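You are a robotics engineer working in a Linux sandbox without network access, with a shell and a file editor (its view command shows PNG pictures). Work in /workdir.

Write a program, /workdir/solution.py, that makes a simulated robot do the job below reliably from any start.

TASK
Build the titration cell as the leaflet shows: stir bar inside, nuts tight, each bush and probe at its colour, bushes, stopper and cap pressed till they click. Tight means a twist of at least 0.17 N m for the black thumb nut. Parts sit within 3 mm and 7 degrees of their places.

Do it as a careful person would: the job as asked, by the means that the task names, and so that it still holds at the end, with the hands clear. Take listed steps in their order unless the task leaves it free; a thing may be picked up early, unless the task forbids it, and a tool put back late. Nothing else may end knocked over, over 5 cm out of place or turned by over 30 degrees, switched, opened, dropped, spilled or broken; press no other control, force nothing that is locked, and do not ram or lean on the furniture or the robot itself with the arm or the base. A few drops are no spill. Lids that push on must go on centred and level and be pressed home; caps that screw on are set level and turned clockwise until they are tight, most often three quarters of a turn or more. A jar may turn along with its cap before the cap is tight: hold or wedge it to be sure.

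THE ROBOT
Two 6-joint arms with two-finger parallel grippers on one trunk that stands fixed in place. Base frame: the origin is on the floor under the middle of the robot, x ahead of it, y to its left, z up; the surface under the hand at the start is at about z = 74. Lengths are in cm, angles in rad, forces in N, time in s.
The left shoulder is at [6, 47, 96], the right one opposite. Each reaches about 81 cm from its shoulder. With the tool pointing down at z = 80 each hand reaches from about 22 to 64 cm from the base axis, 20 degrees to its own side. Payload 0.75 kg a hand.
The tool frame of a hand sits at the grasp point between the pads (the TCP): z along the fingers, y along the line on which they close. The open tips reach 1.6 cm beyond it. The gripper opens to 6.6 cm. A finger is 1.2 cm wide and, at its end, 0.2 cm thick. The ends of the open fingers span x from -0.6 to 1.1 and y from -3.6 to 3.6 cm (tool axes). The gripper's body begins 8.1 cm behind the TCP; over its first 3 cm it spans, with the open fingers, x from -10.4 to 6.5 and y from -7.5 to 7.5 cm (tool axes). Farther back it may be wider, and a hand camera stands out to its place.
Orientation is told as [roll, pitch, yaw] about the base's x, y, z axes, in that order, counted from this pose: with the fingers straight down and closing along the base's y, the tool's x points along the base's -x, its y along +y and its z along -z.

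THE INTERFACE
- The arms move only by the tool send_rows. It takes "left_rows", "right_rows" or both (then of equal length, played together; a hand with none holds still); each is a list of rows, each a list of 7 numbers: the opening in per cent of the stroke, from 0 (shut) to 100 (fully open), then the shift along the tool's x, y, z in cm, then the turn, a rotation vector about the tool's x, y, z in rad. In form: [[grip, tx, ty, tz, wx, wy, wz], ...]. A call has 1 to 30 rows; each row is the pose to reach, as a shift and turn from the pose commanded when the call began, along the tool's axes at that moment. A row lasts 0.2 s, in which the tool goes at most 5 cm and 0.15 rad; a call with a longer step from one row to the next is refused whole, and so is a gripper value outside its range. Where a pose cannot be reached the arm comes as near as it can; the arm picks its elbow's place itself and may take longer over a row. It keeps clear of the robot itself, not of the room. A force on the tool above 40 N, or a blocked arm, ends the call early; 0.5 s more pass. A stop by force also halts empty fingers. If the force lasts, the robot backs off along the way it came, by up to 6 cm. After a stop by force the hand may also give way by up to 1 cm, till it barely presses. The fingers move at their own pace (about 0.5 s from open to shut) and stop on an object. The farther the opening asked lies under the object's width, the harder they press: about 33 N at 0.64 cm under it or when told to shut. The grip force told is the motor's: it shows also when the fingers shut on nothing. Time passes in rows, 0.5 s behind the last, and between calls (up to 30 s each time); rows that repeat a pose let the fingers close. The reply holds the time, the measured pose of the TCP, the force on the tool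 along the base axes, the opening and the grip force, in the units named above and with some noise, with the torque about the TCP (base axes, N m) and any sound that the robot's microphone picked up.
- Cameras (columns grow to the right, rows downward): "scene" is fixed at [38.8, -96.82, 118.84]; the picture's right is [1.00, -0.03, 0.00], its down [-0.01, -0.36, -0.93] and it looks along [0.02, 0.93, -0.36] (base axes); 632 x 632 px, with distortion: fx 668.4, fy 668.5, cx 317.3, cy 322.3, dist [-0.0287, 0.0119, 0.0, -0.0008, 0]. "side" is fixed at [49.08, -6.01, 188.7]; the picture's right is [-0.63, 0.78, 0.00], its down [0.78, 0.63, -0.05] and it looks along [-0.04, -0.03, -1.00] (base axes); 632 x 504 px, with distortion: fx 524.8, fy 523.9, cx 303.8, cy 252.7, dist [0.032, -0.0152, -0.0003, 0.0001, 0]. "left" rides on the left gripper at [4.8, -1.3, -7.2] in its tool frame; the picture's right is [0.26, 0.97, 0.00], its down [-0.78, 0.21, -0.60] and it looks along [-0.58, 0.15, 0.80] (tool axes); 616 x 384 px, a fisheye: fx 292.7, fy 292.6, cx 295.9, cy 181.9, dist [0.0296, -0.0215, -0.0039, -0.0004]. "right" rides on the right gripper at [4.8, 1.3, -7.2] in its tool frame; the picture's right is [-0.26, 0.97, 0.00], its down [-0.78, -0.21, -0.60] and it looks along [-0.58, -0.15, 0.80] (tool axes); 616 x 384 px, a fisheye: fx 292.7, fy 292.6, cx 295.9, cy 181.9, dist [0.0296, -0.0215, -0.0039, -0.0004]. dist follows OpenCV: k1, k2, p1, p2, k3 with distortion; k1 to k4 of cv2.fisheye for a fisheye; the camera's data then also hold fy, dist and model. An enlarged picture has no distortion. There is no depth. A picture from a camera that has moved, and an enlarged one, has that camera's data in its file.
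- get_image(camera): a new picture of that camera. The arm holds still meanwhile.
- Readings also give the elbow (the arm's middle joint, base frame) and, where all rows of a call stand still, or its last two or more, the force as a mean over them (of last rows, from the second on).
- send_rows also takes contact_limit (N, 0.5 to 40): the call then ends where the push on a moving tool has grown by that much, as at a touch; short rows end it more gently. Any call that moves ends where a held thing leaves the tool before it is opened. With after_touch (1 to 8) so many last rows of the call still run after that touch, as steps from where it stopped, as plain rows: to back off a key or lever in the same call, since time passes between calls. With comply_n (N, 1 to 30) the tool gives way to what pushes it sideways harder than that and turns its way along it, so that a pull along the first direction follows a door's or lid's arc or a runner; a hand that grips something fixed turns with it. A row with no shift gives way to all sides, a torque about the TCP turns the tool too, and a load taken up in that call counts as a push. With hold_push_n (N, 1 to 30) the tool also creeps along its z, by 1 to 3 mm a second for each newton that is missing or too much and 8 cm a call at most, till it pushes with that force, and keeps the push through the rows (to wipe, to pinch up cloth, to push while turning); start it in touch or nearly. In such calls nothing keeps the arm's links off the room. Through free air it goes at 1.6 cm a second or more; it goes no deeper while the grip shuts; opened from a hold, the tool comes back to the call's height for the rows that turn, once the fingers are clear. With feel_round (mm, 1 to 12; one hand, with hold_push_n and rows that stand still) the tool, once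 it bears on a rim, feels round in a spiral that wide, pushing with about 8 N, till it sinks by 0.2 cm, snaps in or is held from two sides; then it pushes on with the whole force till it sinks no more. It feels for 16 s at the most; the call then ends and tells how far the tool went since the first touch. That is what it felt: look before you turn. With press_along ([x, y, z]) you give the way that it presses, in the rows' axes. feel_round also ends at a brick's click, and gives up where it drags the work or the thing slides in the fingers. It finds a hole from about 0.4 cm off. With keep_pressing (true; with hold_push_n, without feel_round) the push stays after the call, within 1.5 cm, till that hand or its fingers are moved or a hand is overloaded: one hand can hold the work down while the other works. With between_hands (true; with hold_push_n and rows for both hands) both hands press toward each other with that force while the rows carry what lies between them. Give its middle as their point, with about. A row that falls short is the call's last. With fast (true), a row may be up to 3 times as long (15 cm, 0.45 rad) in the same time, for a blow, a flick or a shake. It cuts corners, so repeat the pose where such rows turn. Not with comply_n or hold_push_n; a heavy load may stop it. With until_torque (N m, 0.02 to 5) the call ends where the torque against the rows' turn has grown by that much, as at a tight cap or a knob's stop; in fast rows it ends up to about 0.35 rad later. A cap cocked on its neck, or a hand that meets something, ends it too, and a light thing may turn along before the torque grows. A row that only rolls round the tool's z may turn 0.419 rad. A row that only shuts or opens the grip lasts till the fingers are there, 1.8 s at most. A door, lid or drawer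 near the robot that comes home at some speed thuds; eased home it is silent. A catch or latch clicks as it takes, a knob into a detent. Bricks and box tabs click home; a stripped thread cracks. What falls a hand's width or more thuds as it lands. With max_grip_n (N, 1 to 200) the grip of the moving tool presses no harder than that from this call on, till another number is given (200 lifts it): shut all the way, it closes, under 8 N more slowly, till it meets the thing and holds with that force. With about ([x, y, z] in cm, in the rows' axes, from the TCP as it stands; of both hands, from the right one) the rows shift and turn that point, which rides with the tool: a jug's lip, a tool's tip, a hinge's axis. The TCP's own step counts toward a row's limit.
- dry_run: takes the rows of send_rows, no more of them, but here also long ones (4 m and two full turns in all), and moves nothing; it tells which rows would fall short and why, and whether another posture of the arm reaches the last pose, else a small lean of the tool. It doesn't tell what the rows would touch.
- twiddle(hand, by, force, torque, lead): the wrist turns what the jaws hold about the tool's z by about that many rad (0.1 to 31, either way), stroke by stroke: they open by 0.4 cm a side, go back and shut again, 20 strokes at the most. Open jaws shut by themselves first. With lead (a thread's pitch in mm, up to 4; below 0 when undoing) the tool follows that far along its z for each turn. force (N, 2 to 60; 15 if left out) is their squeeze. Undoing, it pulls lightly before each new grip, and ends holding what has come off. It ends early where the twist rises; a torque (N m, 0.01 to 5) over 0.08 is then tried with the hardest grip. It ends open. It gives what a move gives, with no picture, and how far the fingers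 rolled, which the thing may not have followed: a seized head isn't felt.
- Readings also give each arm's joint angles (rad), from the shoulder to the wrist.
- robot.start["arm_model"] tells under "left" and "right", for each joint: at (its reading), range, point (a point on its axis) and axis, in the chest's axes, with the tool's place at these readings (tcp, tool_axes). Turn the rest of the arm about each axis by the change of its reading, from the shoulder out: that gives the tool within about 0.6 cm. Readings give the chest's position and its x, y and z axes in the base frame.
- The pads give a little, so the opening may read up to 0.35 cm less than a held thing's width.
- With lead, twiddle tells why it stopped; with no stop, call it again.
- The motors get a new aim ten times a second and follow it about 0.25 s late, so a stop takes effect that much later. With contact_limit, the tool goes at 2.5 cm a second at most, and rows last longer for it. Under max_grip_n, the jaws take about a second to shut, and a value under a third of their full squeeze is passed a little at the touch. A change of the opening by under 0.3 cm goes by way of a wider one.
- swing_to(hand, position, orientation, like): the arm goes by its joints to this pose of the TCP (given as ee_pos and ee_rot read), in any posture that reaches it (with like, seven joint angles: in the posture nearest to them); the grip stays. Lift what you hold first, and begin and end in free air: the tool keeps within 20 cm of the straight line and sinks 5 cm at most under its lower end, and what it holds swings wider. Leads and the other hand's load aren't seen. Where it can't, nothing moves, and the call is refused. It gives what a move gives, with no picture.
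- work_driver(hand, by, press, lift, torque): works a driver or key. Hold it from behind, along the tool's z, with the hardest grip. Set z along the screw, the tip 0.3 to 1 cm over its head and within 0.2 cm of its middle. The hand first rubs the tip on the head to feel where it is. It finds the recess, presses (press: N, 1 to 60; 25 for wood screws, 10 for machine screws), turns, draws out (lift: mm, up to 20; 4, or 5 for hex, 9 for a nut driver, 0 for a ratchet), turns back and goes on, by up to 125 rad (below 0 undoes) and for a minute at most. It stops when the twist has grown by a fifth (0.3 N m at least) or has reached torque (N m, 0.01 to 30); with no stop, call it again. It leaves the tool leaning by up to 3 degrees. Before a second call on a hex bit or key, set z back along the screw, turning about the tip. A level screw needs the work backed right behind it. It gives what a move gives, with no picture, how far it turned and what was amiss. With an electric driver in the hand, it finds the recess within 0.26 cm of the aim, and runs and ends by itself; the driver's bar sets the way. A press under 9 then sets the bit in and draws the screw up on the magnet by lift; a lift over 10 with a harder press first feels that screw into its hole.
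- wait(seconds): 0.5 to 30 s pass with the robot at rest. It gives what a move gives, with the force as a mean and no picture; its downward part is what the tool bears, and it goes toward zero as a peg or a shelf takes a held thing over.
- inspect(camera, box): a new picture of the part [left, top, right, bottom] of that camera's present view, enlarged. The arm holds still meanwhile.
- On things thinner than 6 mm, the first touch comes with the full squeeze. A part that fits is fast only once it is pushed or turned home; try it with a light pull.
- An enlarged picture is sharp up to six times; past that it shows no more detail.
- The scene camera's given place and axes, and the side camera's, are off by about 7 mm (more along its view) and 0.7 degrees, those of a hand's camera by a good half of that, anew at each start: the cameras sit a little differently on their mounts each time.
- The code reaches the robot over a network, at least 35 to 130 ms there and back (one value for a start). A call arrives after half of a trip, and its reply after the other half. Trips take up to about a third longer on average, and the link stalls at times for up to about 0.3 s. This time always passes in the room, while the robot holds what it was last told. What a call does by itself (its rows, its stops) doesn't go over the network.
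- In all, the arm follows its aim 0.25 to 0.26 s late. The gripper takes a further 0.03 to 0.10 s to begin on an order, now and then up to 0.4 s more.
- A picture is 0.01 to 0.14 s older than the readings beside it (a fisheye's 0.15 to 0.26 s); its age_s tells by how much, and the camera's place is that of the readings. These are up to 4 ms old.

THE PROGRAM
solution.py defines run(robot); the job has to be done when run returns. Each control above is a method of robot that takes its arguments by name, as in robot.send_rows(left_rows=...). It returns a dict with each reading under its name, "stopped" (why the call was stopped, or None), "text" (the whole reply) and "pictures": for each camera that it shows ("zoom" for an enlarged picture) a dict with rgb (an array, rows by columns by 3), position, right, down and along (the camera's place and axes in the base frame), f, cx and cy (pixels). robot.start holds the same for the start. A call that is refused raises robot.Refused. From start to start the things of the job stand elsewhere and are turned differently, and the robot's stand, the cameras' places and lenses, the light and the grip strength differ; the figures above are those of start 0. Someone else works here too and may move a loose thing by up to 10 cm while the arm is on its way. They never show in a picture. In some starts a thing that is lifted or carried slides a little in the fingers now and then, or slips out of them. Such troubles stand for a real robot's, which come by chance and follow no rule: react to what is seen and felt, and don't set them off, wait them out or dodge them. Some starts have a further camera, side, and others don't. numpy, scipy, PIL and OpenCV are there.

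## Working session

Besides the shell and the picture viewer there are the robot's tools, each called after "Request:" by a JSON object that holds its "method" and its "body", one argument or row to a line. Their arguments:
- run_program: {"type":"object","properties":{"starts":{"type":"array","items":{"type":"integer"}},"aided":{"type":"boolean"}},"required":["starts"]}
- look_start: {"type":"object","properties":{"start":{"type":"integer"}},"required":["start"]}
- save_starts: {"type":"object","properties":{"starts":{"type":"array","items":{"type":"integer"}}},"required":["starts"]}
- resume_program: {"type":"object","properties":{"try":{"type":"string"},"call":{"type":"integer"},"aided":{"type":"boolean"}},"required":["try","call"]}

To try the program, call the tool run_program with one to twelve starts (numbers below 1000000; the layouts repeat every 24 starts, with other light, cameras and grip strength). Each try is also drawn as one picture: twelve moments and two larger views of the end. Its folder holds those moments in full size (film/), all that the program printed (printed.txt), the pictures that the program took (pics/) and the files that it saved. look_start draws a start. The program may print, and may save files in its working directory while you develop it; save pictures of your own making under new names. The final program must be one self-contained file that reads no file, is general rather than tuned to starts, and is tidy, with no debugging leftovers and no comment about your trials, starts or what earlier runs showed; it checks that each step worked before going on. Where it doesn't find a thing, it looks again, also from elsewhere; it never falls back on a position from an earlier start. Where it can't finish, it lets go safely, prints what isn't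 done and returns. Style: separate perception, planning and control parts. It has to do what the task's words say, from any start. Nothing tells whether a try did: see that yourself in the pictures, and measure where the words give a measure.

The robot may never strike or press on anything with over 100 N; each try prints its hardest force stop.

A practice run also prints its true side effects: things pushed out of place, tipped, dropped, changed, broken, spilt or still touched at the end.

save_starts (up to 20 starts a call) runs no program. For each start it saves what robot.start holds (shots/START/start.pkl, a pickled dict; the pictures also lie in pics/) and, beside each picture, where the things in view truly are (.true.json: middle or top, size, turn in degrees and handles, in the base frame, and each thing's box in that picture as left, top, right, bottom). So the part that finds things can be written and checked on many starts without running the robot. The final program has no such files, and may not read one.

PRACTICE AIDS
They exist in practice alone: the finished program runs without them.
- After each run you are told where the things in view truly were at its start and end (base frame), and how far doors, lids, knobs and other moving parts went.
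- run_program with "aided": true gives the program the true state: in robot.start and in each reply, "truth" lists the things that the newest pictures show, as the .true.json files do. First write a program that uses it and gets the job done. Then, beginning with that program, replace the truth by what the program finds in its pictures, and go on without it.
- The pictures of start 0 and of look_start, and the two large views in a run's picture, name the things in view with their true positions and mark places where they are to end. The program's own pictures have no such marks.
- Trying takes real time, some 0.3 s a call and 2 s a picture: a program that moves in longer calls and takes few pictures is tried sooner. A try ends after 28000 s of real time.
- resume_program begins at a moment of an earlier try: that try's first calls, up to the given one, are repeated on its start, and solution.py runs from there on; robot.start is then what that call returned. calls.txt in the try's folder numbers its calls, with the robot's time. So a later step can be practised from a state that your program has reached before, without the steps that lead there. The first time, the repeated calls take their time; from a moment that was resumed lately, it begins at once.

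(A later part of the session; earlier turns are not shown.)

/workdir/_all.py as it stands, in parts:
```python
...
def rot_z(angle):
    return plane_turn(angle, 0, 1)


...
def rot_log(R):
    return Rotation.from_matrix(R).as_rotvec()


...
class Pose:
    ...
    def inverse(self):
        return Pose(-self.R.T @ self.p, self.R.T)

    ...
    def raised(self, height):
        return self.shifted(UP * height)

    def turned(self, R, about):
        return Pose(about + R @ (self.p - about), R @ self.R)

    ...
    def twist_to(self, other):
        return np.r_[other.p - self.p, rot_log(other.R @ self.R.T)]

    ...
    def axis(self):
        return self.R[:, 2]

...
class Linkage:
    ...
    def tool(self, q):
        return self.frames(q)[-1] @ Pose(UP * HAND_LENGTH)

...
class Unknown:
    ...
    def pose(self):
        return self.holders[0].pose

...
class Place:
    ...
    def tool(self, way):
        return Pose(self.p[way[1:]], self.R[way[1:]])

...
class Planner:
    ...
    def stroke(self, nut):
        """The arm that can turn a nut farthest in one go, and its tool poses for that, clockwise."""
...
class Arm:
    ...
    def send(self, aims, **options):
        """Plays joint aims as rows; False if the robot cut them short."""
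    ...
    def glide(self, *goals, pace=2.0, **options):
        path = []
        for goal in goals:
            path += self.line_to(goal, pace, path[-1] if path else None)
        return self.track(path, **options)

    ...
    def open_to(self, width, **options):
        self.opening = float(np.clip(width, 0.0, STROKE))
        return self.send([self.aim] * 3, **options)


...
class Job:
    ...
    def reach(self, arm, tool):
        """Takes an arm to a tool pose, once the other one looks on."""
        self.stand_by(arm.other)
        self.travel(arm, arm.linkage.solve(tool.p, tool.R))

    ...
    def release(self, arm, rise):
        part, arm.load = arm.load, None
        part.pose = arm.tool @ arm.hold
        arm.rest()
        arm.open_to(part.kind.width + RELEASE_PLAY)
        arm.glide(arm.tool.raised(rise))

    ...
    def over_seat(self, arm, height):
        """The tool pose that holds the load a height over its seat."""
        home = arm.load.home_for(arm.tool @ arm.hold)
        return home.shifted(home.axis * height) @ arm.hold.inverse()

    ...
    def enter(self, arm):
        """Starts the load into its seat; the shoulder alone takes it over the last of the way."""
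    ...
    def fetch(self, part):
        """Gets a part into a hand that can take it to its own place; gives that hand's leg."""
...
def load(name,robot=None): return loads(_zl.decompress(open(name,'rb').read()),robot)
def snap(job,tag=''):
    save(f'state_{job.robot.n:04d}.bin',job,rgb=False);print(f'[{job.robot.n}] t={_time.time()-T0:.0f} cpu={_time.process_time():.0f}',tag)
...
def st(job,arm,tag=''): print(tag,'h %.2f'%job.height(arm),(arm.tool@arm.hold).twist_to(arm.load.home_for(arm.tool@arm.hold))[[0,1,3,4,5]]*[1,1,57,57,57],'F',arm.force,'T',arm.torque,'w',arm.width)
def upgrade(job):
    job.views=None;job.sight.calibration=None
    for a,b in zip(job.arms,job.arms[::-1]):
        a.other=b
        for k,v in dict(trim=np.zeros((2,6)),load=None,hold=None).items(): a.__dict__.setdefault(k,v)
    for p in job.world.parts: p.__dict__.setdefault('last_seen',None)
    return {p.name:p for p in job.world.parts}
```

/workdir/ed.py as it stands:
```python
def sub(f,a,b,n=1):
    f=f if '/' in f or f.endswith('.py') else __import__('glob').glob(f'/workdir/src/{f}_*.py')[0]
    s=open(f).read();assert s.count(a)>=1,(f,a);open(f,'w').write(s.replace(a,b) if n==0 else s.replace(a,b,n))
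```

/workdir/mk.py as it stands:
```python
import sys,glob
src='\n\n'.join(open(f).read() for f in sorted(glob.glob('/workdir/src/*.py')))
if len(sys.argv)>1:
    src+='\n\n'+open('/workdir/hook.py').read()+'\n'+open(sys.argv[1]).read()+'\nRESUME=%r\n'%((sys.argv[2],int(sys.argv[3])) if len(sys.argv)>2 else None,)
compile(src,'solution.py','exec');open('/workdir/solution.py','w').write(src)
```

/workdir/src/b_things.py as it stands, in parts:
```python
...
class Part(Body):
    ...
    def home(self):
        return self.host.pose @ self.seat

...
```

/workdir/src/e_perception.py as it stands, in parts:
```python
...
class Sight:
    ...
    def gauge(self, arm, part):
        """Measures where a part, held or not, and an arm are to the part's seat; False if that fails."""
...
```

Request:
{"method": "resume_program", "body": {
  "try": "009_start2",
  "call": 60
}}

```text
start 2: the program ran to its end; ended at 661 s after 220 calls; force stops 1, the hardest at 40 N; side effects: tc nut0 is still touched; picture: runs/016_start2/film.png
truly, at the start (base frame, cm): long stir bar middle [41.6, -7.5, 74.5], turned -49.0 degrees; cell lid middle [63.1, 16.3, 75.5], turned 89.0 degrees; blue electrode middle [63.1, -24.2, 79.8], turned -122.0 degrees; yellow temperature probe middle [60.2, -19.5, 79.4], turned -122.0 degrees; red dosing tip middle [57.5, -23.7, 79.6], turned -122.0 degrees; green gas frit middle [65.7, -20.0, 79.4], turned -122.0 degrees; orange drying tube middle [60.5, -28.5, 81.3], turned -122.0 degrees; black thumb nut middle [34.4, 22.6, 74.7], turned 132.0 degrees; black thumb nut middle [38.7, 10.5, 74.7], turned 145.0 degrees; blue port bush middle [46.5, 21.1, 75.1], turned 108.0 degrees; yellow port bush middle [44.6, 10.4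, 75.1], turned 136.0 degrees; red port bush middle [41.1, -16.2, 75.1], turned -6.0 degrees; green port bush middle [49.0, -24.7, 75.1], turned -84.0 degrees; orange port bush middle [39.6, 3.6, 75.1], turned 149.0 degrees; orange drying tube cap middle [46.1, -29.0, 74.6], turned 64.0 degrees; purple stopper middle [48.9, -18.4, 75.5], turned 54.0 degrees
truly, at the end (base frame, cm): long stir bar middle [41.6, -7.5, 74.5], turned -49.0 degrees; cell lid middle [53.0, -5.0, 85.5], turned -90.0 degrees; blue electrode middle [63.1, -24.2, 79.8], turned -122.0 degrees; yellow temperature probe middle [60.2, -19.5, 79.4], turned -122.0 degrees; red dosing tip middle [57.5, -23.7, 79.6], turned -122.0 degrees; green gas frit middle [65.7, -20.0, 79.4], turned -122.0 degrees; orange drying tube middle [60.5, -28.5, 81.3], turned -122.0 degrees; black thumb nut middle [54.4, 2.8, 85.7], turned 8.0 degrees; black thumb nut middle [38.7, 10.5, 74.7], turned 145.0 degrees; blue port bush middle [46.5, 21.1, 75.1], turned 108.0 degrees; yellow port bush middle [44.6, 10.4, 75.1], turned 136.0 degrees; red port bush middle [41.1, -16.2, 75.1], turned -6.0 degrees; green port bush middle [49.0, -24.7, 75.1], turned -84.0 degrees; orange port bush middle [39.6, 3.6, 75.1], turned 149.0 degrees; orange drying tube cap middle [46.1, -29.0, 74.6], turned 64.0 degrees; purple stopper middle [48.9, -18.4, 75.5], turned 54.0 degrees
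21] lag 7 Tz 0.02 [ 0.01 -0.32  0.24] q6 -3 2.43 9.5
10 12 h 0.30 [-0.04 -0.06  0.07] [0.04 0.08 0.01] lag 13 Tz -0.02 [-0.27 -0.16  0.19] q6 9 2.4 9.9
11 12 h 0.27 [-0.05 -0.06  0.03] [ 0.03  0.11 -0.05] lag 12 Tz -0.04 [-0.23 -0.19  0.23] q6 4 2.42 9.6
  gauge#10 left thumb nut [0.86 0.94]
h 0.27133071390670693
12 12 h 0.24 [-0.13 -0.04  0.01] [ 0.1   0.14 -0.05] lag 3 Tz -0.03 [-0.03 -0.2   0.21] q6 -0 2.44 9.7
13 12 h 0.21 [-0.02 -0.03  0.  ] [ 0.11  0.15 -0.01] lag 3 Tz -0.03 [-0.06 -0.15  0.17] q6 4 2.39 9.7
14 12 h 0.18 [ 0.06 -0.01  0.11] [0.06 0.03 0.09] lag 12 Tz 0.02 [ 0.03 -0.27  0.2 ] q6 9 2.36 9.3
15 12 h 0.15 [-0.01 -0.02 -0.04] [ 0.08  0.1  -0.06] lag 6 Tz -0.04 [-0.02 -0.17  0.2 ] q6 3 2.39 9.6
  gauge#11 left thumb nut [0.86 0.93]
h 0.1445719757321342
16 12 h 0.11 [-0.19 -0.06  0.06] [ 0.07  0.14 -0.  ] lag 4 Tz -0.08 [-0.17 -0.1   0.2 ] q6 13 2.41 9.7
17 12 h 0.08 [-0.12 -0.06  0.1 ] [0.07 0.14 0.06] lag 14 Tz -0.01 [-0.29 -0.17  0.19] q6 9 2.37 10.0
18 12 h 0.05 [ 0.05 -0.01  0.14] [ 0.05 -0.    0.11] lag 10 Tz -0.02 [-0.25 -0.17  0.2 ] q6 4 2.42 9.2
19 12 h 0.02 [-0.01 -0.03 -0.02] [ 0.08  0.15 -0.03] lag 8 Tz -0.10 [ 0.22  0.28 -0.13] q6 12 2.44 9.8
  gauge#12 left thumb nut [0.84 0.95]
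h 0.026350959069418423
20 12 h 0.00 [-0.07 -0.   -0.07] [ 0.05  0.11 -0.11] lag -2 Tz -0.12 [-0.02 -0.16  0.29] q6 19 2.42 11.0
21 12 h 0.00 [-0.14 -0.02  0.03] [ 0.05  0.06 -0.07] lag -1 Tz -0.16 [-0.03 -0.16  0.34] q6 15 2.43 10.9
22 12 h 0.00 [0.04 0.01 0.  ] [ 0.03  0.02 -0.09] lag -2 Tz -0.15 [-0.03 -0.12  0.3 ] q6 13 2.44 11.0
  STOP 280 send_rows stopped in row 14 (left hand): the force on the tool passed its limit at 40 N (the readings are from after the stop); the commanded pose is now the me
Traceback (most recent call last):
  File "solution.py", line 2009, in run
    try: main(job)
         ~~~~^^^^^
  File "solution.py", line 2061, in main
    arm.glide(*[t.raised(h) for t in T[1:]])
    ~~~~~~~~~^^^^^^^^^^^^^^^^^^^^^^^^^^^^^^^
  File "solution.py", line 1751, in glide
    return self.track(path, **options)
           ~~~~~~~~~~^^^^^^^^^^^^^^^^^
  File "solution.py", line 1717, in track
    return self.send(aims + aims[-1:], **options)
           ~~~~~~~~~^^^^^^^^^^^^^^^^^^^^^^^^^^^^^
  File "solution.py", line 1710, in send
    raise Trouble(reply["stopped"])
<run_path>.Trouble: stopped in row 14 (left hand): the force on the tool passed its limit at 40 N (the readings are from after the stop); the commanded pose is now the measured one
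```

```bash
cd /workdir; head -32 runs/016_start2/printed.txt; python3 - <<'E'
import pickle
log=pickle.load(open('/workdir/runs/016_start2/log.pkl','rb'))
print(log[-1]['r']['text']);print(sum(e['dt'] for e in log),[(e['name'],len(e['kw'].get('left_rows',[])),round(e['dt'],1)) for e in log[-12:]])
E
tail -12 runs/016_start2/calls.txt
```

```text
  spot#1 lid 1.0
   grip 1.75 [ 0.08  -0.039  0.076 -0.     0.003 -0.002]
  spot#2 lid 1.0
   grip 1.69 [ 0.158  0.14  -0.032 -0.005  0.003  0.001]
  gauge#3 lid [0.98 0.85]
  enter h 1.64 [ 0.07 -0.09  0.06 -0.13 -0.  ] F [-4.4  4.1  2.2] T [ 0.17  0.11 -0.2 ] w 1.69
  enter h 1.03 [ 0.05 -0.1  -0.21 -0.09  0.18] F [-15.4  13.3   0.8] T [ 0.13  0.06 -0.14] w 1.69
  gauge#4 lid [0.99 0.79]
[-0.02  0.04  0.04 -0.   -0.   -0.01]
  spot#5 left thumb nut 0.84
   grip 2.37 [ 0.059 -0.     0.064 -0.016  0.003  0.004]
  gauge#6 left thumb nut [0.79 0.96]
 h 1.73 [ 0.03 -0.11 -0.59 -0.5   0.  ] F [ 1.5 -2.1  4.1] T [ 0.25  0.17 -0.07] w 2.37
  enter h 0.85 [-0.01 -0.02 -0.15  0.29 -0.  ] F [-6.8  6.7  3.2] T [-0.19 -0.11  0.05] w 2.37
  enter h 0.64 [-0.02 -0.03 -0.3   0.36 -0.  ] F [-2.9  2.1  7.3] T [ 0.3   0.26 -0.03] w 2.37
  gauge#7 left thumb nut [0.9  0.96]
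h 0.6362626222124703
[128] t=106 cpu=14 
0 12 h 0.61 [-0.04  0.06  0.01] [-0.05  0.05 -0.03] lag -1 Tz -0.02 [-0.1  -0.18  0.19] q6 8 2.42 9.6
1 12 h 0.58 [ 0.04  0.1  -0.08] [-0.05 -0.02 -0.11] lag 6 Tz -0.03 [-0.17 -0.2   0.22] q6 -2 2.44 10.0
2 12 h 0.54 [ 0.01  0.1  -0.04] [-0.05  0.01 -0.08] lag 7 Tz -0.08 [-0.24 -0.11  0.22] q6 -3 2.37 10.3
3 12 h 0.51 [0.06 0.09 0.03] [-0.07 -0.04 -0.02] lag 4 Tz 0.01 [ 0.07 -0.23  0.17] q6 -4 2.37 9.8
  gauge#8 left thumb nut [0.85 0.94]
h 0.5220289310188235
4 12 h 0.49 [-0.05 -0.02  0.13] [0.06 0.09 0.09] lag 7 Tz 0.02 [ 0.02 -0.28  0.21] q6 -2 2.4 9.3
5 12 h 0.46 [-0.06  0.    0.  ] [ 0.03  0.08 -0.04] lag 10 Tz 0.03 [ 0.03 -0.25  0.17] q6 6 2.44 9.3
6 12 h 0.43 [ 0.01 -0.02 -0.01] [ 0.03  0.09 -0.05] lag 8 Tz -0.04 [-0.18 -0.15  0.2 ] q6 5 2.38 9.5
7 12 h 0.40 [0.03 0.   0.  ] [ 0.02  0.02 -0.04] lag 9 Tz 0.00 [ 0.07 -0.26  0.21] q6 -4 2.37 9.8
  gauge#9 left thumb nut [0.84 0.94]
h 0.39665693037170513
8 12 h 0.37 [-0.04 -0.03  0.06] [ 0.06  0.08 -0.01] lag 10 Tz -0.06 [-0.22 -0.16  0.23] q6 3 2.43 9.6
9 12 h 0.34 [ 0.03 -0.03  0.27] [0.08 0.03 0.21] lag 7 Tz 0.02 [ 0.01 -0.32  0.24] q6 -3 2.43 9.5
time: 661.3
left_ee_pos: [54.75, 2.74, 86.87]
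left_ee_rot: [0.014, -0.705, -0.511]
left_ft_force: [-6.2, 8.3, -3.7]
left_wrist_torque: [-0.27, -0.15, -0.19]
left_gripper_width: 2.35
left_gripper_force: 17.1
left_joint angles: [0.796, 0.787, 0.0, 1.155, -0.38, 0.552, 0.548]
left_elbow: [23.62, 28.74, 112.88]
right_ee_pos: [36.09, -21.41, 100.49]
right_ee_rot: [-0.007, -0.963, 0.742]
right_ft_force: [-0.5, 0.7, -0.5]
right_wrist_torque: [0.02, 0.01, 0.0]
right_gripper_width: 6.6
right_gripper_force: 0.1
right_joint angles: [0.684, -0.298, 0.0, 2.375, 0.37, 0.112, -0.401]
right_elbow: [3.54, -48.91, 126.46]
left joints allow a turn about the tool's z of: [3.491, -2.443]
chest position: [0.01, 0.01, 96.0]
chest axes: [[1.0, 0.0, -0.0002], [0.0, 1.0, 0.0001], [0.0002, -0.0001, 1.0]]
stops so far: 1, the hardest at 40 N
stopped in row 14 (left hand): the force on the tool passed its limit at 40 N (the readings are from after the stop); the commanded pose is now the measured one
565.0786983966827 [('send_rows', 3, 1.6), ('send_rows', 3, 1.8), ('send_rows', 30, 4.3), ('send_rows', 3, 0.8), ('send_rows', 3, 2.3), ('send_rows', 30, 7.6), ('send_rows', 3, 1.5), ('send_rows', 3, 2.1), ('send_rows', 30, 3.3), ('send_rows', 3, 0.7), ('send_rows', 3, 1.9), ('send_rows', 30, 3.7)]
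269 625.2 s send_rows
270 627.3 s send_rows
271 634.1 s send_rows
272 635.4 s send_rows
273 637.4 s send_rows
274 644.2 s send_rows
275 645.4 s send_rows
276 647.7 s send_rows
277 654.6 s send_rows
278 655.9 s send_rows
279 657.8 s send_rows
280 661.3 s send_rows
```

```bash
cd /workdir; export OMP_NUM_THREADS=1; python3 - <<'E'
from ed import sub
sub('g','np.linalg.norm(twist[3:]) / 0.1)) + 1','np.linalg.norm(twist[3:]) / 0.135)) + 1')
sub('g','np.linalg.norm(twist[3:]) / 0.13)) + 1','np.linalg.norm(twist[3:]) / 0.145)) + 1')
sub('g','return self.send([self.aim] * 3, **options)','return self.send([self.aim], **options)')
E
cat > x/nut.py <<'E'
STATE='/workdir/v/009_start2.bin'
VERBOSE={'enter','grip'}
def main(job):
    P=upgrade(job);lid=P['lid'];leg=job.fetch(lid);arm=leg.arm
    job.reach(arm,(leg.end.pose@arm.hold.inverse()).raised(leg.end.rise-0.4))
    job.sight.gauge(arm,lid)
    if not job.enter(arm): return
    arm.glide(job.over_seat(arm,-0.3),pace=0.5)
    job.release(arm,2.5);job.sight.gauge(arm,lid);lid.fitted=True;print(lid.home.twist_to(lid.pose))
    nut=P['right thumb nut'];nut.pose,P['left thumb nut'].pose=P['left thumb nut'].pose,nut.pose;nut=P['left thumb nut'];leg=job.fetch(nut);arm=leg.arm
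    job.reach(arm,(leg.end.pose@arm.hold.inverse()).raised(leg.end.rise-0.4))
    job.sight.gauge(arm,nut);st(job,arm)
    job.enter(arm)
    job.release(arm,2.5)
    arm,T=job.planner.stroke(nut);arc=0.12*(len(T)-1);m=len(T)//2
    job.reach(arm,T[m].raised(3));job.sight.gauge(arm,nut);h=nut.home.inverse()(nut.pose.p)[2];print('h',h)
    arm.opening=3.5;arm.glide(*[t.raised(h) for t in T[m::-1]])
    for k in range(40):
        arm.open_to(0,max_grip_n=12);w=arm.width
        y=arm.tool.R
        ok=arm.glide(*[t.raised(h) for t in T[1:]],until_torque=0.12)
        turn=-rot_log(arm.tool.R@y.T)[2];h-=0.1*turn/6.283
        print(k,ok,'h %.2f turn %.2f'%(h,turn),'Tz %.2f'%(arm.torque@arm.tool.axis),w,arm.width)
        arm.open_to(3.5)
        at=int(round(turn/0.12))
        if not ok and h<0.1: break
        arm.glide(*[t.raised(h) for t in T[max(at-1,0)::-1]])
    arm.glide(*[t.raised(0) for t in (T[at:m-2:-1] if at>m-1 else T[at:m])])
    snap(job)
    arm.open_to(0,max_grip_n=200);arm.open_to(0);t0=arm.tool;print('Tz',arm.torque@arm.tool.axis)
    for k in range(1,40):
        arm.glide(t0.turned(rot_z(-0.015*k),nut.home.p))
        print(k,'turn %.3f'%-rot_log(arm.tool.R@t0.R.T)[2],'Tz %.2f'%(arm.torque@arm.tool.axis/-arm.tool.axis[2]),arm.torque,arm.force,arm.width)
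E
python3 mk.py x/nut.py 009_start2 60
```

```text
(no output)
```

Request:
{"method": "resume_program", "body": {
  "try": "009_start2",
  "call": 60
}}

```text
start 2: the program ran to its end; ended at 557 s after 223 calls; force stops 1, the hardest at 40 N; side effects: none; picture: runs/017_start2/film.png
truly, at the start (base frame, cm): long stir bar middle [41.6, -7.5, 74.5], turned -49.0 degrees; cell lid middle [63.1, 16.3, 75.5], turned 89.0 degrees; blue electrode middle [63.1, -24.2, 79.8], turned -122.0 degrees; yellow temperature probe middle [60.2, -19.5, 79.4], turned -122.0 degrees; red dosing tip middle [57.5, -23.7, 79.6], turned -122.0 degrees; green gas frit middle [65.7, -20.0, 79.4], turned -122.0 degrees; orange drying tube middle [60.5, -28.5, 81.3], turned -122.0 degrees; black thumb nut middle [34.4, 22.6, 74.7], turned 132.0 degrees; black thumb nut middle [38.7, 10.5, 74.7], turned 145.0 degrees; blue port bush middle [46.5, 21.1, 75.1], turned 108.0 degrees; yellow port bush middle [44.6, 10.4, 75.1], turned 136.0 degrees; red port bush middle [41.1, -16.2, 75.1], turned -6.0 degrees; green port bush middle [49.0, -24.7, 75.1], turned -84.0 degrees; orange port bush middle [39.6, 3.6, 75.1], turned 149.0 degrees; orange drying tube cap middle [46.1, -29.0, 74.6], turned 64.0 degrees; purple stopper middle [48.9, -18.4, 75.5], turned 54.0 degrees
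truly, at the end (base frame, cm): long stir bar middle [41.6, -7.5, 74.5], turned -49.0 degrees; cell lid middle [53.0, -5.1, 85.5], turned -90.0 degrees; blue electrode middle [63.1, -24.2, 79.8], turned -122.0 degrees; yellow temperature probe middle [60.2, -19.5, 79.4], turned -122.0 degrees; red dosing tip middle [57.5, -23.7, 79.6], turned -122.0 degrees; green gas frit middle [65.7, -20.0, 79.4], turned -122.0 degrees; orange drying tube middle [60.5, -28.5, 81.3], turned -122.0 degrees; black thumb nut middle [54.4, 2.8, 85.7], turned 23.0 degrees; black thumb nut middle [38.7, 10.5, 74.7], turned 145.0 degrees; blue port bush middle [46.5, 21.1, 75.1], turned 108.0 degrees; yellow port bush middle [44.6, 10.4, 75.1], turned 136.0 degrees; red port bush middle [41.1, -16.2, 75.1], turned -6.0 degrees; green port bush middle [49.0, -24.7, 75.1], turned -84.0 degrees; orange port bush middle [39.6, 3.6, 75.1], turned 149.0 degrees; orange drying tube cap middle [46.1, -29.0, 74.6], turned 64.0 degrees; purple stopper middle [48.9, -18.4, 75.5], turned 54.0 degrees
.0542389291930988
1 turn 0.009 Tz -0.09 [0.14 0.25 0.06] [ 12.6 -11.9  -3.1] 0.0
2 turn 0.023 Tz 0.12 [-0.13 -0.25 -0.08] [-11.3  10.8   0.7] 0.0
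3 turn 0.040 Tz 0.16 [ 0.01 -0.13 -0.08] [-1.9  2.3  1.7] 0.0
4 turn 0.050 Tz 0.15 [-0.1  -0.23 -0.09] [-4.   2.9  0.9] 0.0
5 turn 0.061 Tz 0.10 [0.26 0.14 0.01] [ 4.  -4.2  2.3] 0.0
6 turn 0.081 Tz 0.08 [0.19 0.09 0.  ] [ 1.5 -2.1  2.9] 0.0
7 turn 0.091 Tz 0.11 [-0.06 -0.16 -0.06] [-1.2  0.2  0.1] 0.0
8 turn 0.110 Tz 0.16 [ 0.18  0.03 -0.05] [ 1.  -1.8  1. ] 0.0
9 turn 0.128 Tz 0.07 [ 0.1  -0.04  0.02] [-1.7  1.3  0.5] 0.0
10 turn 0.136 Tz 0.05 [0.24 0.17 0.01] [-0.2 -0.9  1.8] 0.0
11 turn 0.153 Tz 0.03 [ 0.   -0.1   0.03] [-4.7  2.3 -0.3] 0.0
12 turn 0.172 Tz 0.10 [-0.14 -0.27 -0.02] [-5.7  4.4 -0.2] 0.0
13 turn 0.182 Tz 0.13 [ 0.01 -0.1  -0.06] [-0.6  0.4  1.3] 0.0
14 turn 0.203 Tz 0.12 [-0.09 -0.22 -0.03] [-3.2  2.3  1.2] 0.0
15 turn 0.212 Tz 0.10 [-0.11 -0.26  0.01] [-10.2   8.5  -1.1] 0.0
16 turn 0.231 Tz -0.07 [-0.12 -0.09  0.06] [-1.9  2.1  2.5] 0.0
17 turn 0.243 Tz 0.05 [ 0.09 -0.03  0.03] [-3.9  2.7  0.9] 0.0
18 turn 0.261 Tz 0.12 [-0.1  -0.28  0.02] [-11.1   7.8  -1.3] 0.0
19 turn 0.275 Tz 0.08 [-0.12 -0.27  0.04] [-1.   0.2  2.3] 0.0
20 turn 0.288 Tz 0.13 [-0.11 -0.29  0.02] [-11.8   9.1  -0.3] 0.0
21 turn 0.306 Tz 0.09 [ 0.01 -0.13  0.01] [ 1.5 -1.8  2.4] 0.0
22 turn 0.319 Tz 0.11 [ 0.07 -0.09  0.  ] [-10.9   8.4   0. ] 0.0
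23 turn 0.331 Tz 0.14 [-0.1  -0.28  0.02] [-3.7  2.2  1.8] 0.0
24 turn 0.349 Tz -0.10 [-0.04  0.08  0.02] [-11.2   8.5   1.7] 0.0
25 turn 0.367 Tz 0.08 [-0.01 -0.17  0.05] [0.3 0.  2.9] 0.0
26 turn 0.378 Tz 0.11 [-0.01 -0.2   0.04] [-5.7  3.7  2.5] 0.0
27 turn 0.395 Tz 0.13 [ 0.18  0.11 -0.12] [-9.7  6.3  1.3] 0.0
28 turn 0.413 Tz 0.08 [ 0.   -0.16  0.05] [ 1.2 -1.6  4.2] 0.0
29 turn 0.426 Tz 0.03 [-0.05 -0.21  0.12] [-13.2   9.4   0.3] 0.0
30 turn 0.442 Tz -0.08 [-0.22 -0.16  0.11] [-5.3  3.6  2.2] 0.0
31 turn 0.453 Tz 0.12 [-0.05 -0.26  0.07] [-12.8   9.3   0.4] 0.0
32 turn 0.474 Tz 0.09 [-0.05 -0.27  0.12] [-13.8  10.    0. ] 0.0
33 turn 0.484 Tz 0.09 [-0.03 -0.26  0.11] [-4.4  2.3  2.3] 0.0
34 turn 0.501 Tz 0.11 [-0.04 -0.3   0.13] [-14.2   9.6   0.6] 0.0
35 turn 0.514 Tz 0.04 [-0.07 -0.2   0.1 ] [-4.6  3.7  2. ] 0.0
36 turn 0.525 Tz 0.10 [-0.06 -0.27  0.11] [-13.5   8.7   0.7] 0.0
37 turn 0.543 Tz 0.16 [-0.04 -0.31  0.09] [-13.8   9.8   1. ] 0.0
38 turn 0.562 Tz 0.11 [-0.04 -0.27  0.11] [-14.2   9.7   0.3] 0.0
39 turn 0.572 Tz 0.12 [-0.02 -0.31  0.15] [-14.5   9.3   0. ] 0.0
```

```bash
cd /workdir; cat runs/017_start2/printed.txt | cut -c1-200 | head -60
```

```text
  spot#1 lid 0.98
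   grip 1.74 [ 0.013  0.008  0.022 -0.     0.    -0.001]
  spot#2 lid 1.0
   grip 1.69 [ 0.058  0.062 -0.008 -0.002  0.001  0.003]
  gauge#3 lid [0.97 0.84]
  enter h 1.73 [-0.02 -0.02  0.17 -0.15 -0.04] F [-2.4  0.7  2.4] T [ 0.1   0.09 -0.09] w 1.69
  enter h 0.86 [ 0.02 -0.14 -0.33 -0.17  0.01] F [ 1.8 -2.7  2.7] T [ 0.17  0.1  -0.14] w 1.69
  gauge#4 lid [1.   0.79]
[ 0.12 -0.04  0.01  0.   -0.    0.  ]
  spot#5 left thumb nut 0.86
   grip 2.39 [ 0.151 -0.05   0.02  -0.011  0.003  0.011]
  gauge#6 left thumb nut [0.81 0.95]
 h 1.79 [ 0.02 -0.07 -0.09 -0.11  0.  ] F [0.  0.2 4.4] T [ 0.06 -0.06  0.02] w 2.39
  enter h 0.91 [ 0.06 -0.03 -0.06 -0.17  0.  ] F [-6.1  4.5  3.5] T [ 0.27  0.12 -0.07] w 2.39
  enter h 0.59 [-0.04 -0.03  0.11  0.41 -0.  ] F [-0.3  0.1  9.2] T [ 0.39  0.24 -0.06] w 2.39
  gauge#7 left thumb nut [0.89 0.94]
h 0.606476179752832
0 True h 0.58 turn 1.93 Tz 0.03 2.43 2.43
1 True h 0.55 turn 1.93 Tz -0.01 2.46 2.41
2 True h 0.51 turn 1.93 Tz 0.06 2.4 2.4
3 True h 0.48 turn 1.93 Tz 0.03 2.43 2.43
4 True h 0.45 turn 1.93 Tz 0.06 2.41 2.41
5 True h 0.42 turn 1.93 Tz 0.04 2.41 2.39
6 True h 0.39 turn 1.93 Tz 0.02 2.42 2.42
7 True h 0.36 turn 1.92 Tz -0.02 2.44 2.4
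8 True h 0.33 turn 1.93 Tz 0.03 2.38 2.38
9 True h 0.30 turn 1.93 Tz 0.06 2.46 2.46
10 True h 0.27 turn 1.93 Tz -0.02 2.42 2.43
11 True h 0.24 turn 1.93 Tz 0.04 2.37 2.37
12 True h 0.21 turn 1.93 Tz 0.01 2.44 2.44
13 True h 0.18 turn 1.93 Tz -0.02 2.43 2.38
14 True h 0.15 turn 1.93 Tz 0.07 2.41 2.41
15 True h 0.12 turn 1.93 Tz 0.06 2.45 2.45
16 True h 0.08 turn 1.93 Tz 0.03 2.4 2.38
17 True h 0.05 turn 1.93 Tz 0.03 2.42 2.39
18 True h 0.02 turn 1.92 Tz -0.04 2.44 2.44
19 True h -0.01 turn 1.93 Tz 0.04 2.42 2.36
20 True h -0.04 turn 1.92 Tz -0.04 2.42 2.4
21 True h -0.07 turn 1.93 Tz 0.05 2.4 2.31
22 True h -0.10 turn 1.92 Tz -0.02 2.39 2.43
23 True h -0.13 turn 1.92 Tz -0.17 2.41 2.42
24 True h -0.16 turn 1.93 Tz 0.00 2.4 2.35
25 True h -0.19 turn 1.93 Tz -0.01 2.37 2.43
  STOP 240 send_rows stopped in row 6 (left hand): the force on the tool passed its limit at 40 N (the readings are from after the stop); the commanded pose is now the mea
26 False h -0.20 turn 0.47 Tz 0.04 2.4 2.39
[242] t=452 cpu=20 
Tz 0.0542389291930988
1 turn 0.009 Tz -0.09 [0.14 0.25 0.06] [ 12.6 -11.9  -3.1] 0.0
2 turn 0.023 Tz 0.12 [-0.13 -0.25 -0.08] [-11.3  10.8   0.7] 0.0
3 turn 0.040 Tz 0.16 [ 0.01 -0.13 -0.08] [-1.9  2.3  1.7] 0.0
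4 turn 0.050 Tz 0.15 [-0.1  -0.23 -0.09] [-4.   2.9  0.9] 0.0
5 turn 0.061 Tz 0.10 [0.26 0.14 0.01] [ 4.  -4.2  2.3] 0.0
6 turn 0.081 Tz 0.08 [0.19 0.09 0.  ] [ 1.5 -2.1  2.9] 0.0
7 turn 0.091 Tz 0.11 [-0.06 -0.16 -0.06] [-1.2  0.2  0.1] 0.0
8 turn 0.110 Tz 0.16 [ 0.18  0.03 -0.05] [ 1.  -1.8  1. ] 0.0
9 turn 0.128 Tz 0.07 [ 0.1  -0.04  0.02] [-1.7  1.3  0.5] 0.0
10 turn 0.136 Tz 0.05 [0.24 0.17 0.01] [-0.2 -0.9  1.8] 0.0
11 turn 0.153 Tz 0.03 [ 0.   -0.1   0.03] [-4.7  2.3 -0.3] 0.0
12 turn 0.172 Tz 0.10 [-0.14 -0.27 -0.02] [-5.7  4.4 -0.2] 0.0
13 turn 0.182 Tz 0.13 [ 0.01 -0.1  -0.06] [-0.6  0.4  1.3] 0.0
```

```bash
cd /workdir; python3 - <<'E'
import pickle
log=pickle.load(open('/workdir/runs/017_start2/log.pkl','rb'))
for e in log:
    if 226<=e['n']<=246: r=e['r'];print(e['n'],len(e['kw']['left_rows']),round(e['kw']['left_rows'][-1][0]),r['left_ee_pos'],r['left_ee_rot'],r['left_ft_force'],r['left_wrist_torque'],r['left_gripper_width'],r['left_gripper_force'],round(e['dt'],1),r['text'].split('\n')[-1][:330] if e['n'] in (239,240,241) else '')
E
python3 - <<'E'
import cv2,numpy as np,glob
fs=sorted(glob.glob('/workdir/runs/017_start2/film/*'))[8:12];print(fs)
c=lambda f:cv2.resize(cv2.imread(f)[160:320,280:440],None,fx=2.2,fy=2.2,interpolation=cv2.INTER_CUBIC)
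cv2.imwrite('/workdir/v/a.png',np.hstack([c(f) for f in fs]))
E
```

```text
226 17 53 [54.54, 2.92, 87.09] [0.012, -0.704, 0.23] [-13.8, 19.4, 0.3] [-0.2, -0.08, -0.17] 3.54 0.2 2.7 
227 1 0 [54.57, 2.91, 87.18] [0.014, -0.707, 0.232] [-13.6, 19.9, 0.4] [-0.28, -0.08, -0.19] 2.41 9.4 1.4 
228 17 0 [54.39, 2.9, 86.89] [-0.024, -0.688, -1.683] [-21.0, 12.6, 1.2] [-0.15, -0.11, 0.33] 2.42 11.1 8.0 
229 1 53 [54.39, 2.9, 86.88] [-0.023, -0.688, -1.686] [8.6, -4.6, 1.3] [0.23, 0.14, -0.18] 3.51 0.0 1.6 
230 17 53 [54.56, 2.89, 87.06] [0.012, -0.709, 0.232] [-11.8, 15.3, 1.0] [-0.24, 0.01, -0.15] 3.51 0.1 2.7 
231 1 0 [54.55, 2.89, 87.12] [0.014, -0.706, 0.234] [3.4, -4.6, 3.2] [0.32, 0.19, 0.1] 2.4 9.3 1.2 
232 17 0 [54.3, 2.47, 86.85] [-0.005, -0.686, -1.707] [-14.7, 7.0, 0.5] [-0.09, -0.23, 0.2] 2.35 9.1 5.6 
233 1 53 [54.28, 2.38, 86.83] [-0.004, -0.687, -1.711] [9.6, -6.2, 1.1] [0.23, 0.12, -0.15] 3.44 0.0 1.5 
234 17 53 [54.55, 2.85, 87.06] [0.009, -0.709, 0.234] [-9.5, 12.5, 1.2] [-0.23, 0.01, -0.14] 3.44 0.2 2.4 
235 1 0 [54.56, 2.89, 87.1] [0.014, -0.71, 0.237] [7.9, -9.5, 4.9] [0.05, 0.25, 0.2] 2.37 10.4 1.3 
236 17 0 [54.38, 2.8, 86.85] [-0.014, -0.688, -1.696] [-19.6, 10.2, 0.4] [-0.04, -0.25, 0.23] 2.43 11.3 5.0 
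237 1 53 [54.37, 2.8, 86.84] [-0.012, -0.689, -1.698] [9.0, -5.6, 1.8] [0.23, 0.13, -0.19] 3.53 0.1 1.8 
238 17 53 [54.63, 2.9, 87.03] [0.009, -0.704, 0.236] [-13.9, 19.7, 0.5] [-0.28, -0.01, -0.17] 3.53 0.1 2.5 
239 1 0 [54.61, 2.94, 87.11] [0.014, -0.705, 0.237] [-3.2, 4.4, 2.3] [0.07, 0.24, 0.2] 2.4 9.3 1.7 chest axes: [[1.0, 0.0, 0.0], [0.0, 1.0, 0.0], [0.0, 0.0, 1.0]]
240 17 0 [54.82, 2.87, 87.09] [0.002, -0.703, -0.232] [-9.0, 12.1, -1.3] [-0.21, -0.03, -0.22] 2.39 10.8 1.9 stopped in row 6 (left hand): the force on the tool passed its limit at 40 N (the readings are from after the stop); the commanded pose is now the measured one
241 1 53 [54.75, 2.85, 87.0] [0.002, -0.702, -0.227] [-1.9, 2.6, -1.6] [-0.19, -0.21, -0.17] 3.48 0.0 1.2 stops so far: 1, the hardest at 40 N
242 5 53 [54.81, 2.74, 88.78] [0.018, -0.719, -0.611] [14.4, -14.7, -3.3] [0.27, 0.15, 0.03] 3.48 0.0 0.8 
243 1 0 [54.71, 2.69, 88.74] [0.014, -0.716, -0.616] [13.5, -14.4, -3.5] [0.24, 0.08, 0.01] 0.0 25.2 0.6 
244 1 0 [54.7, 2.69, 88.76] [0.014, -0.716, -0.616] [13.4, -13.5, -3.5] [0.21, 0.06, 0.05] 0.0 25.7 0.4 
245 2 0 [54.87, 2.48, 90.62] [0.018, -0.749, -0.628] [12.6, -11.9, -3.1] [0.14, 0.25, 0.06] 0.0 26.0 0.5 
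246 2 0 [54.79, 2.54, 89.69] [0.019, -0.73, -0.644] [-11.3, 10.8, 0.7] [-0.13, -0.25, -0.08] 0.0 25.6 0.5 
['/workdir/runs/017_start2/film/08_345s.png', '/workdir/runs/017_start2/film/09_405s.png', '/workdir/runs/017_start2/film/10_478s.png', '/workdir/runs/017_start2/film/11_557s.png']
```

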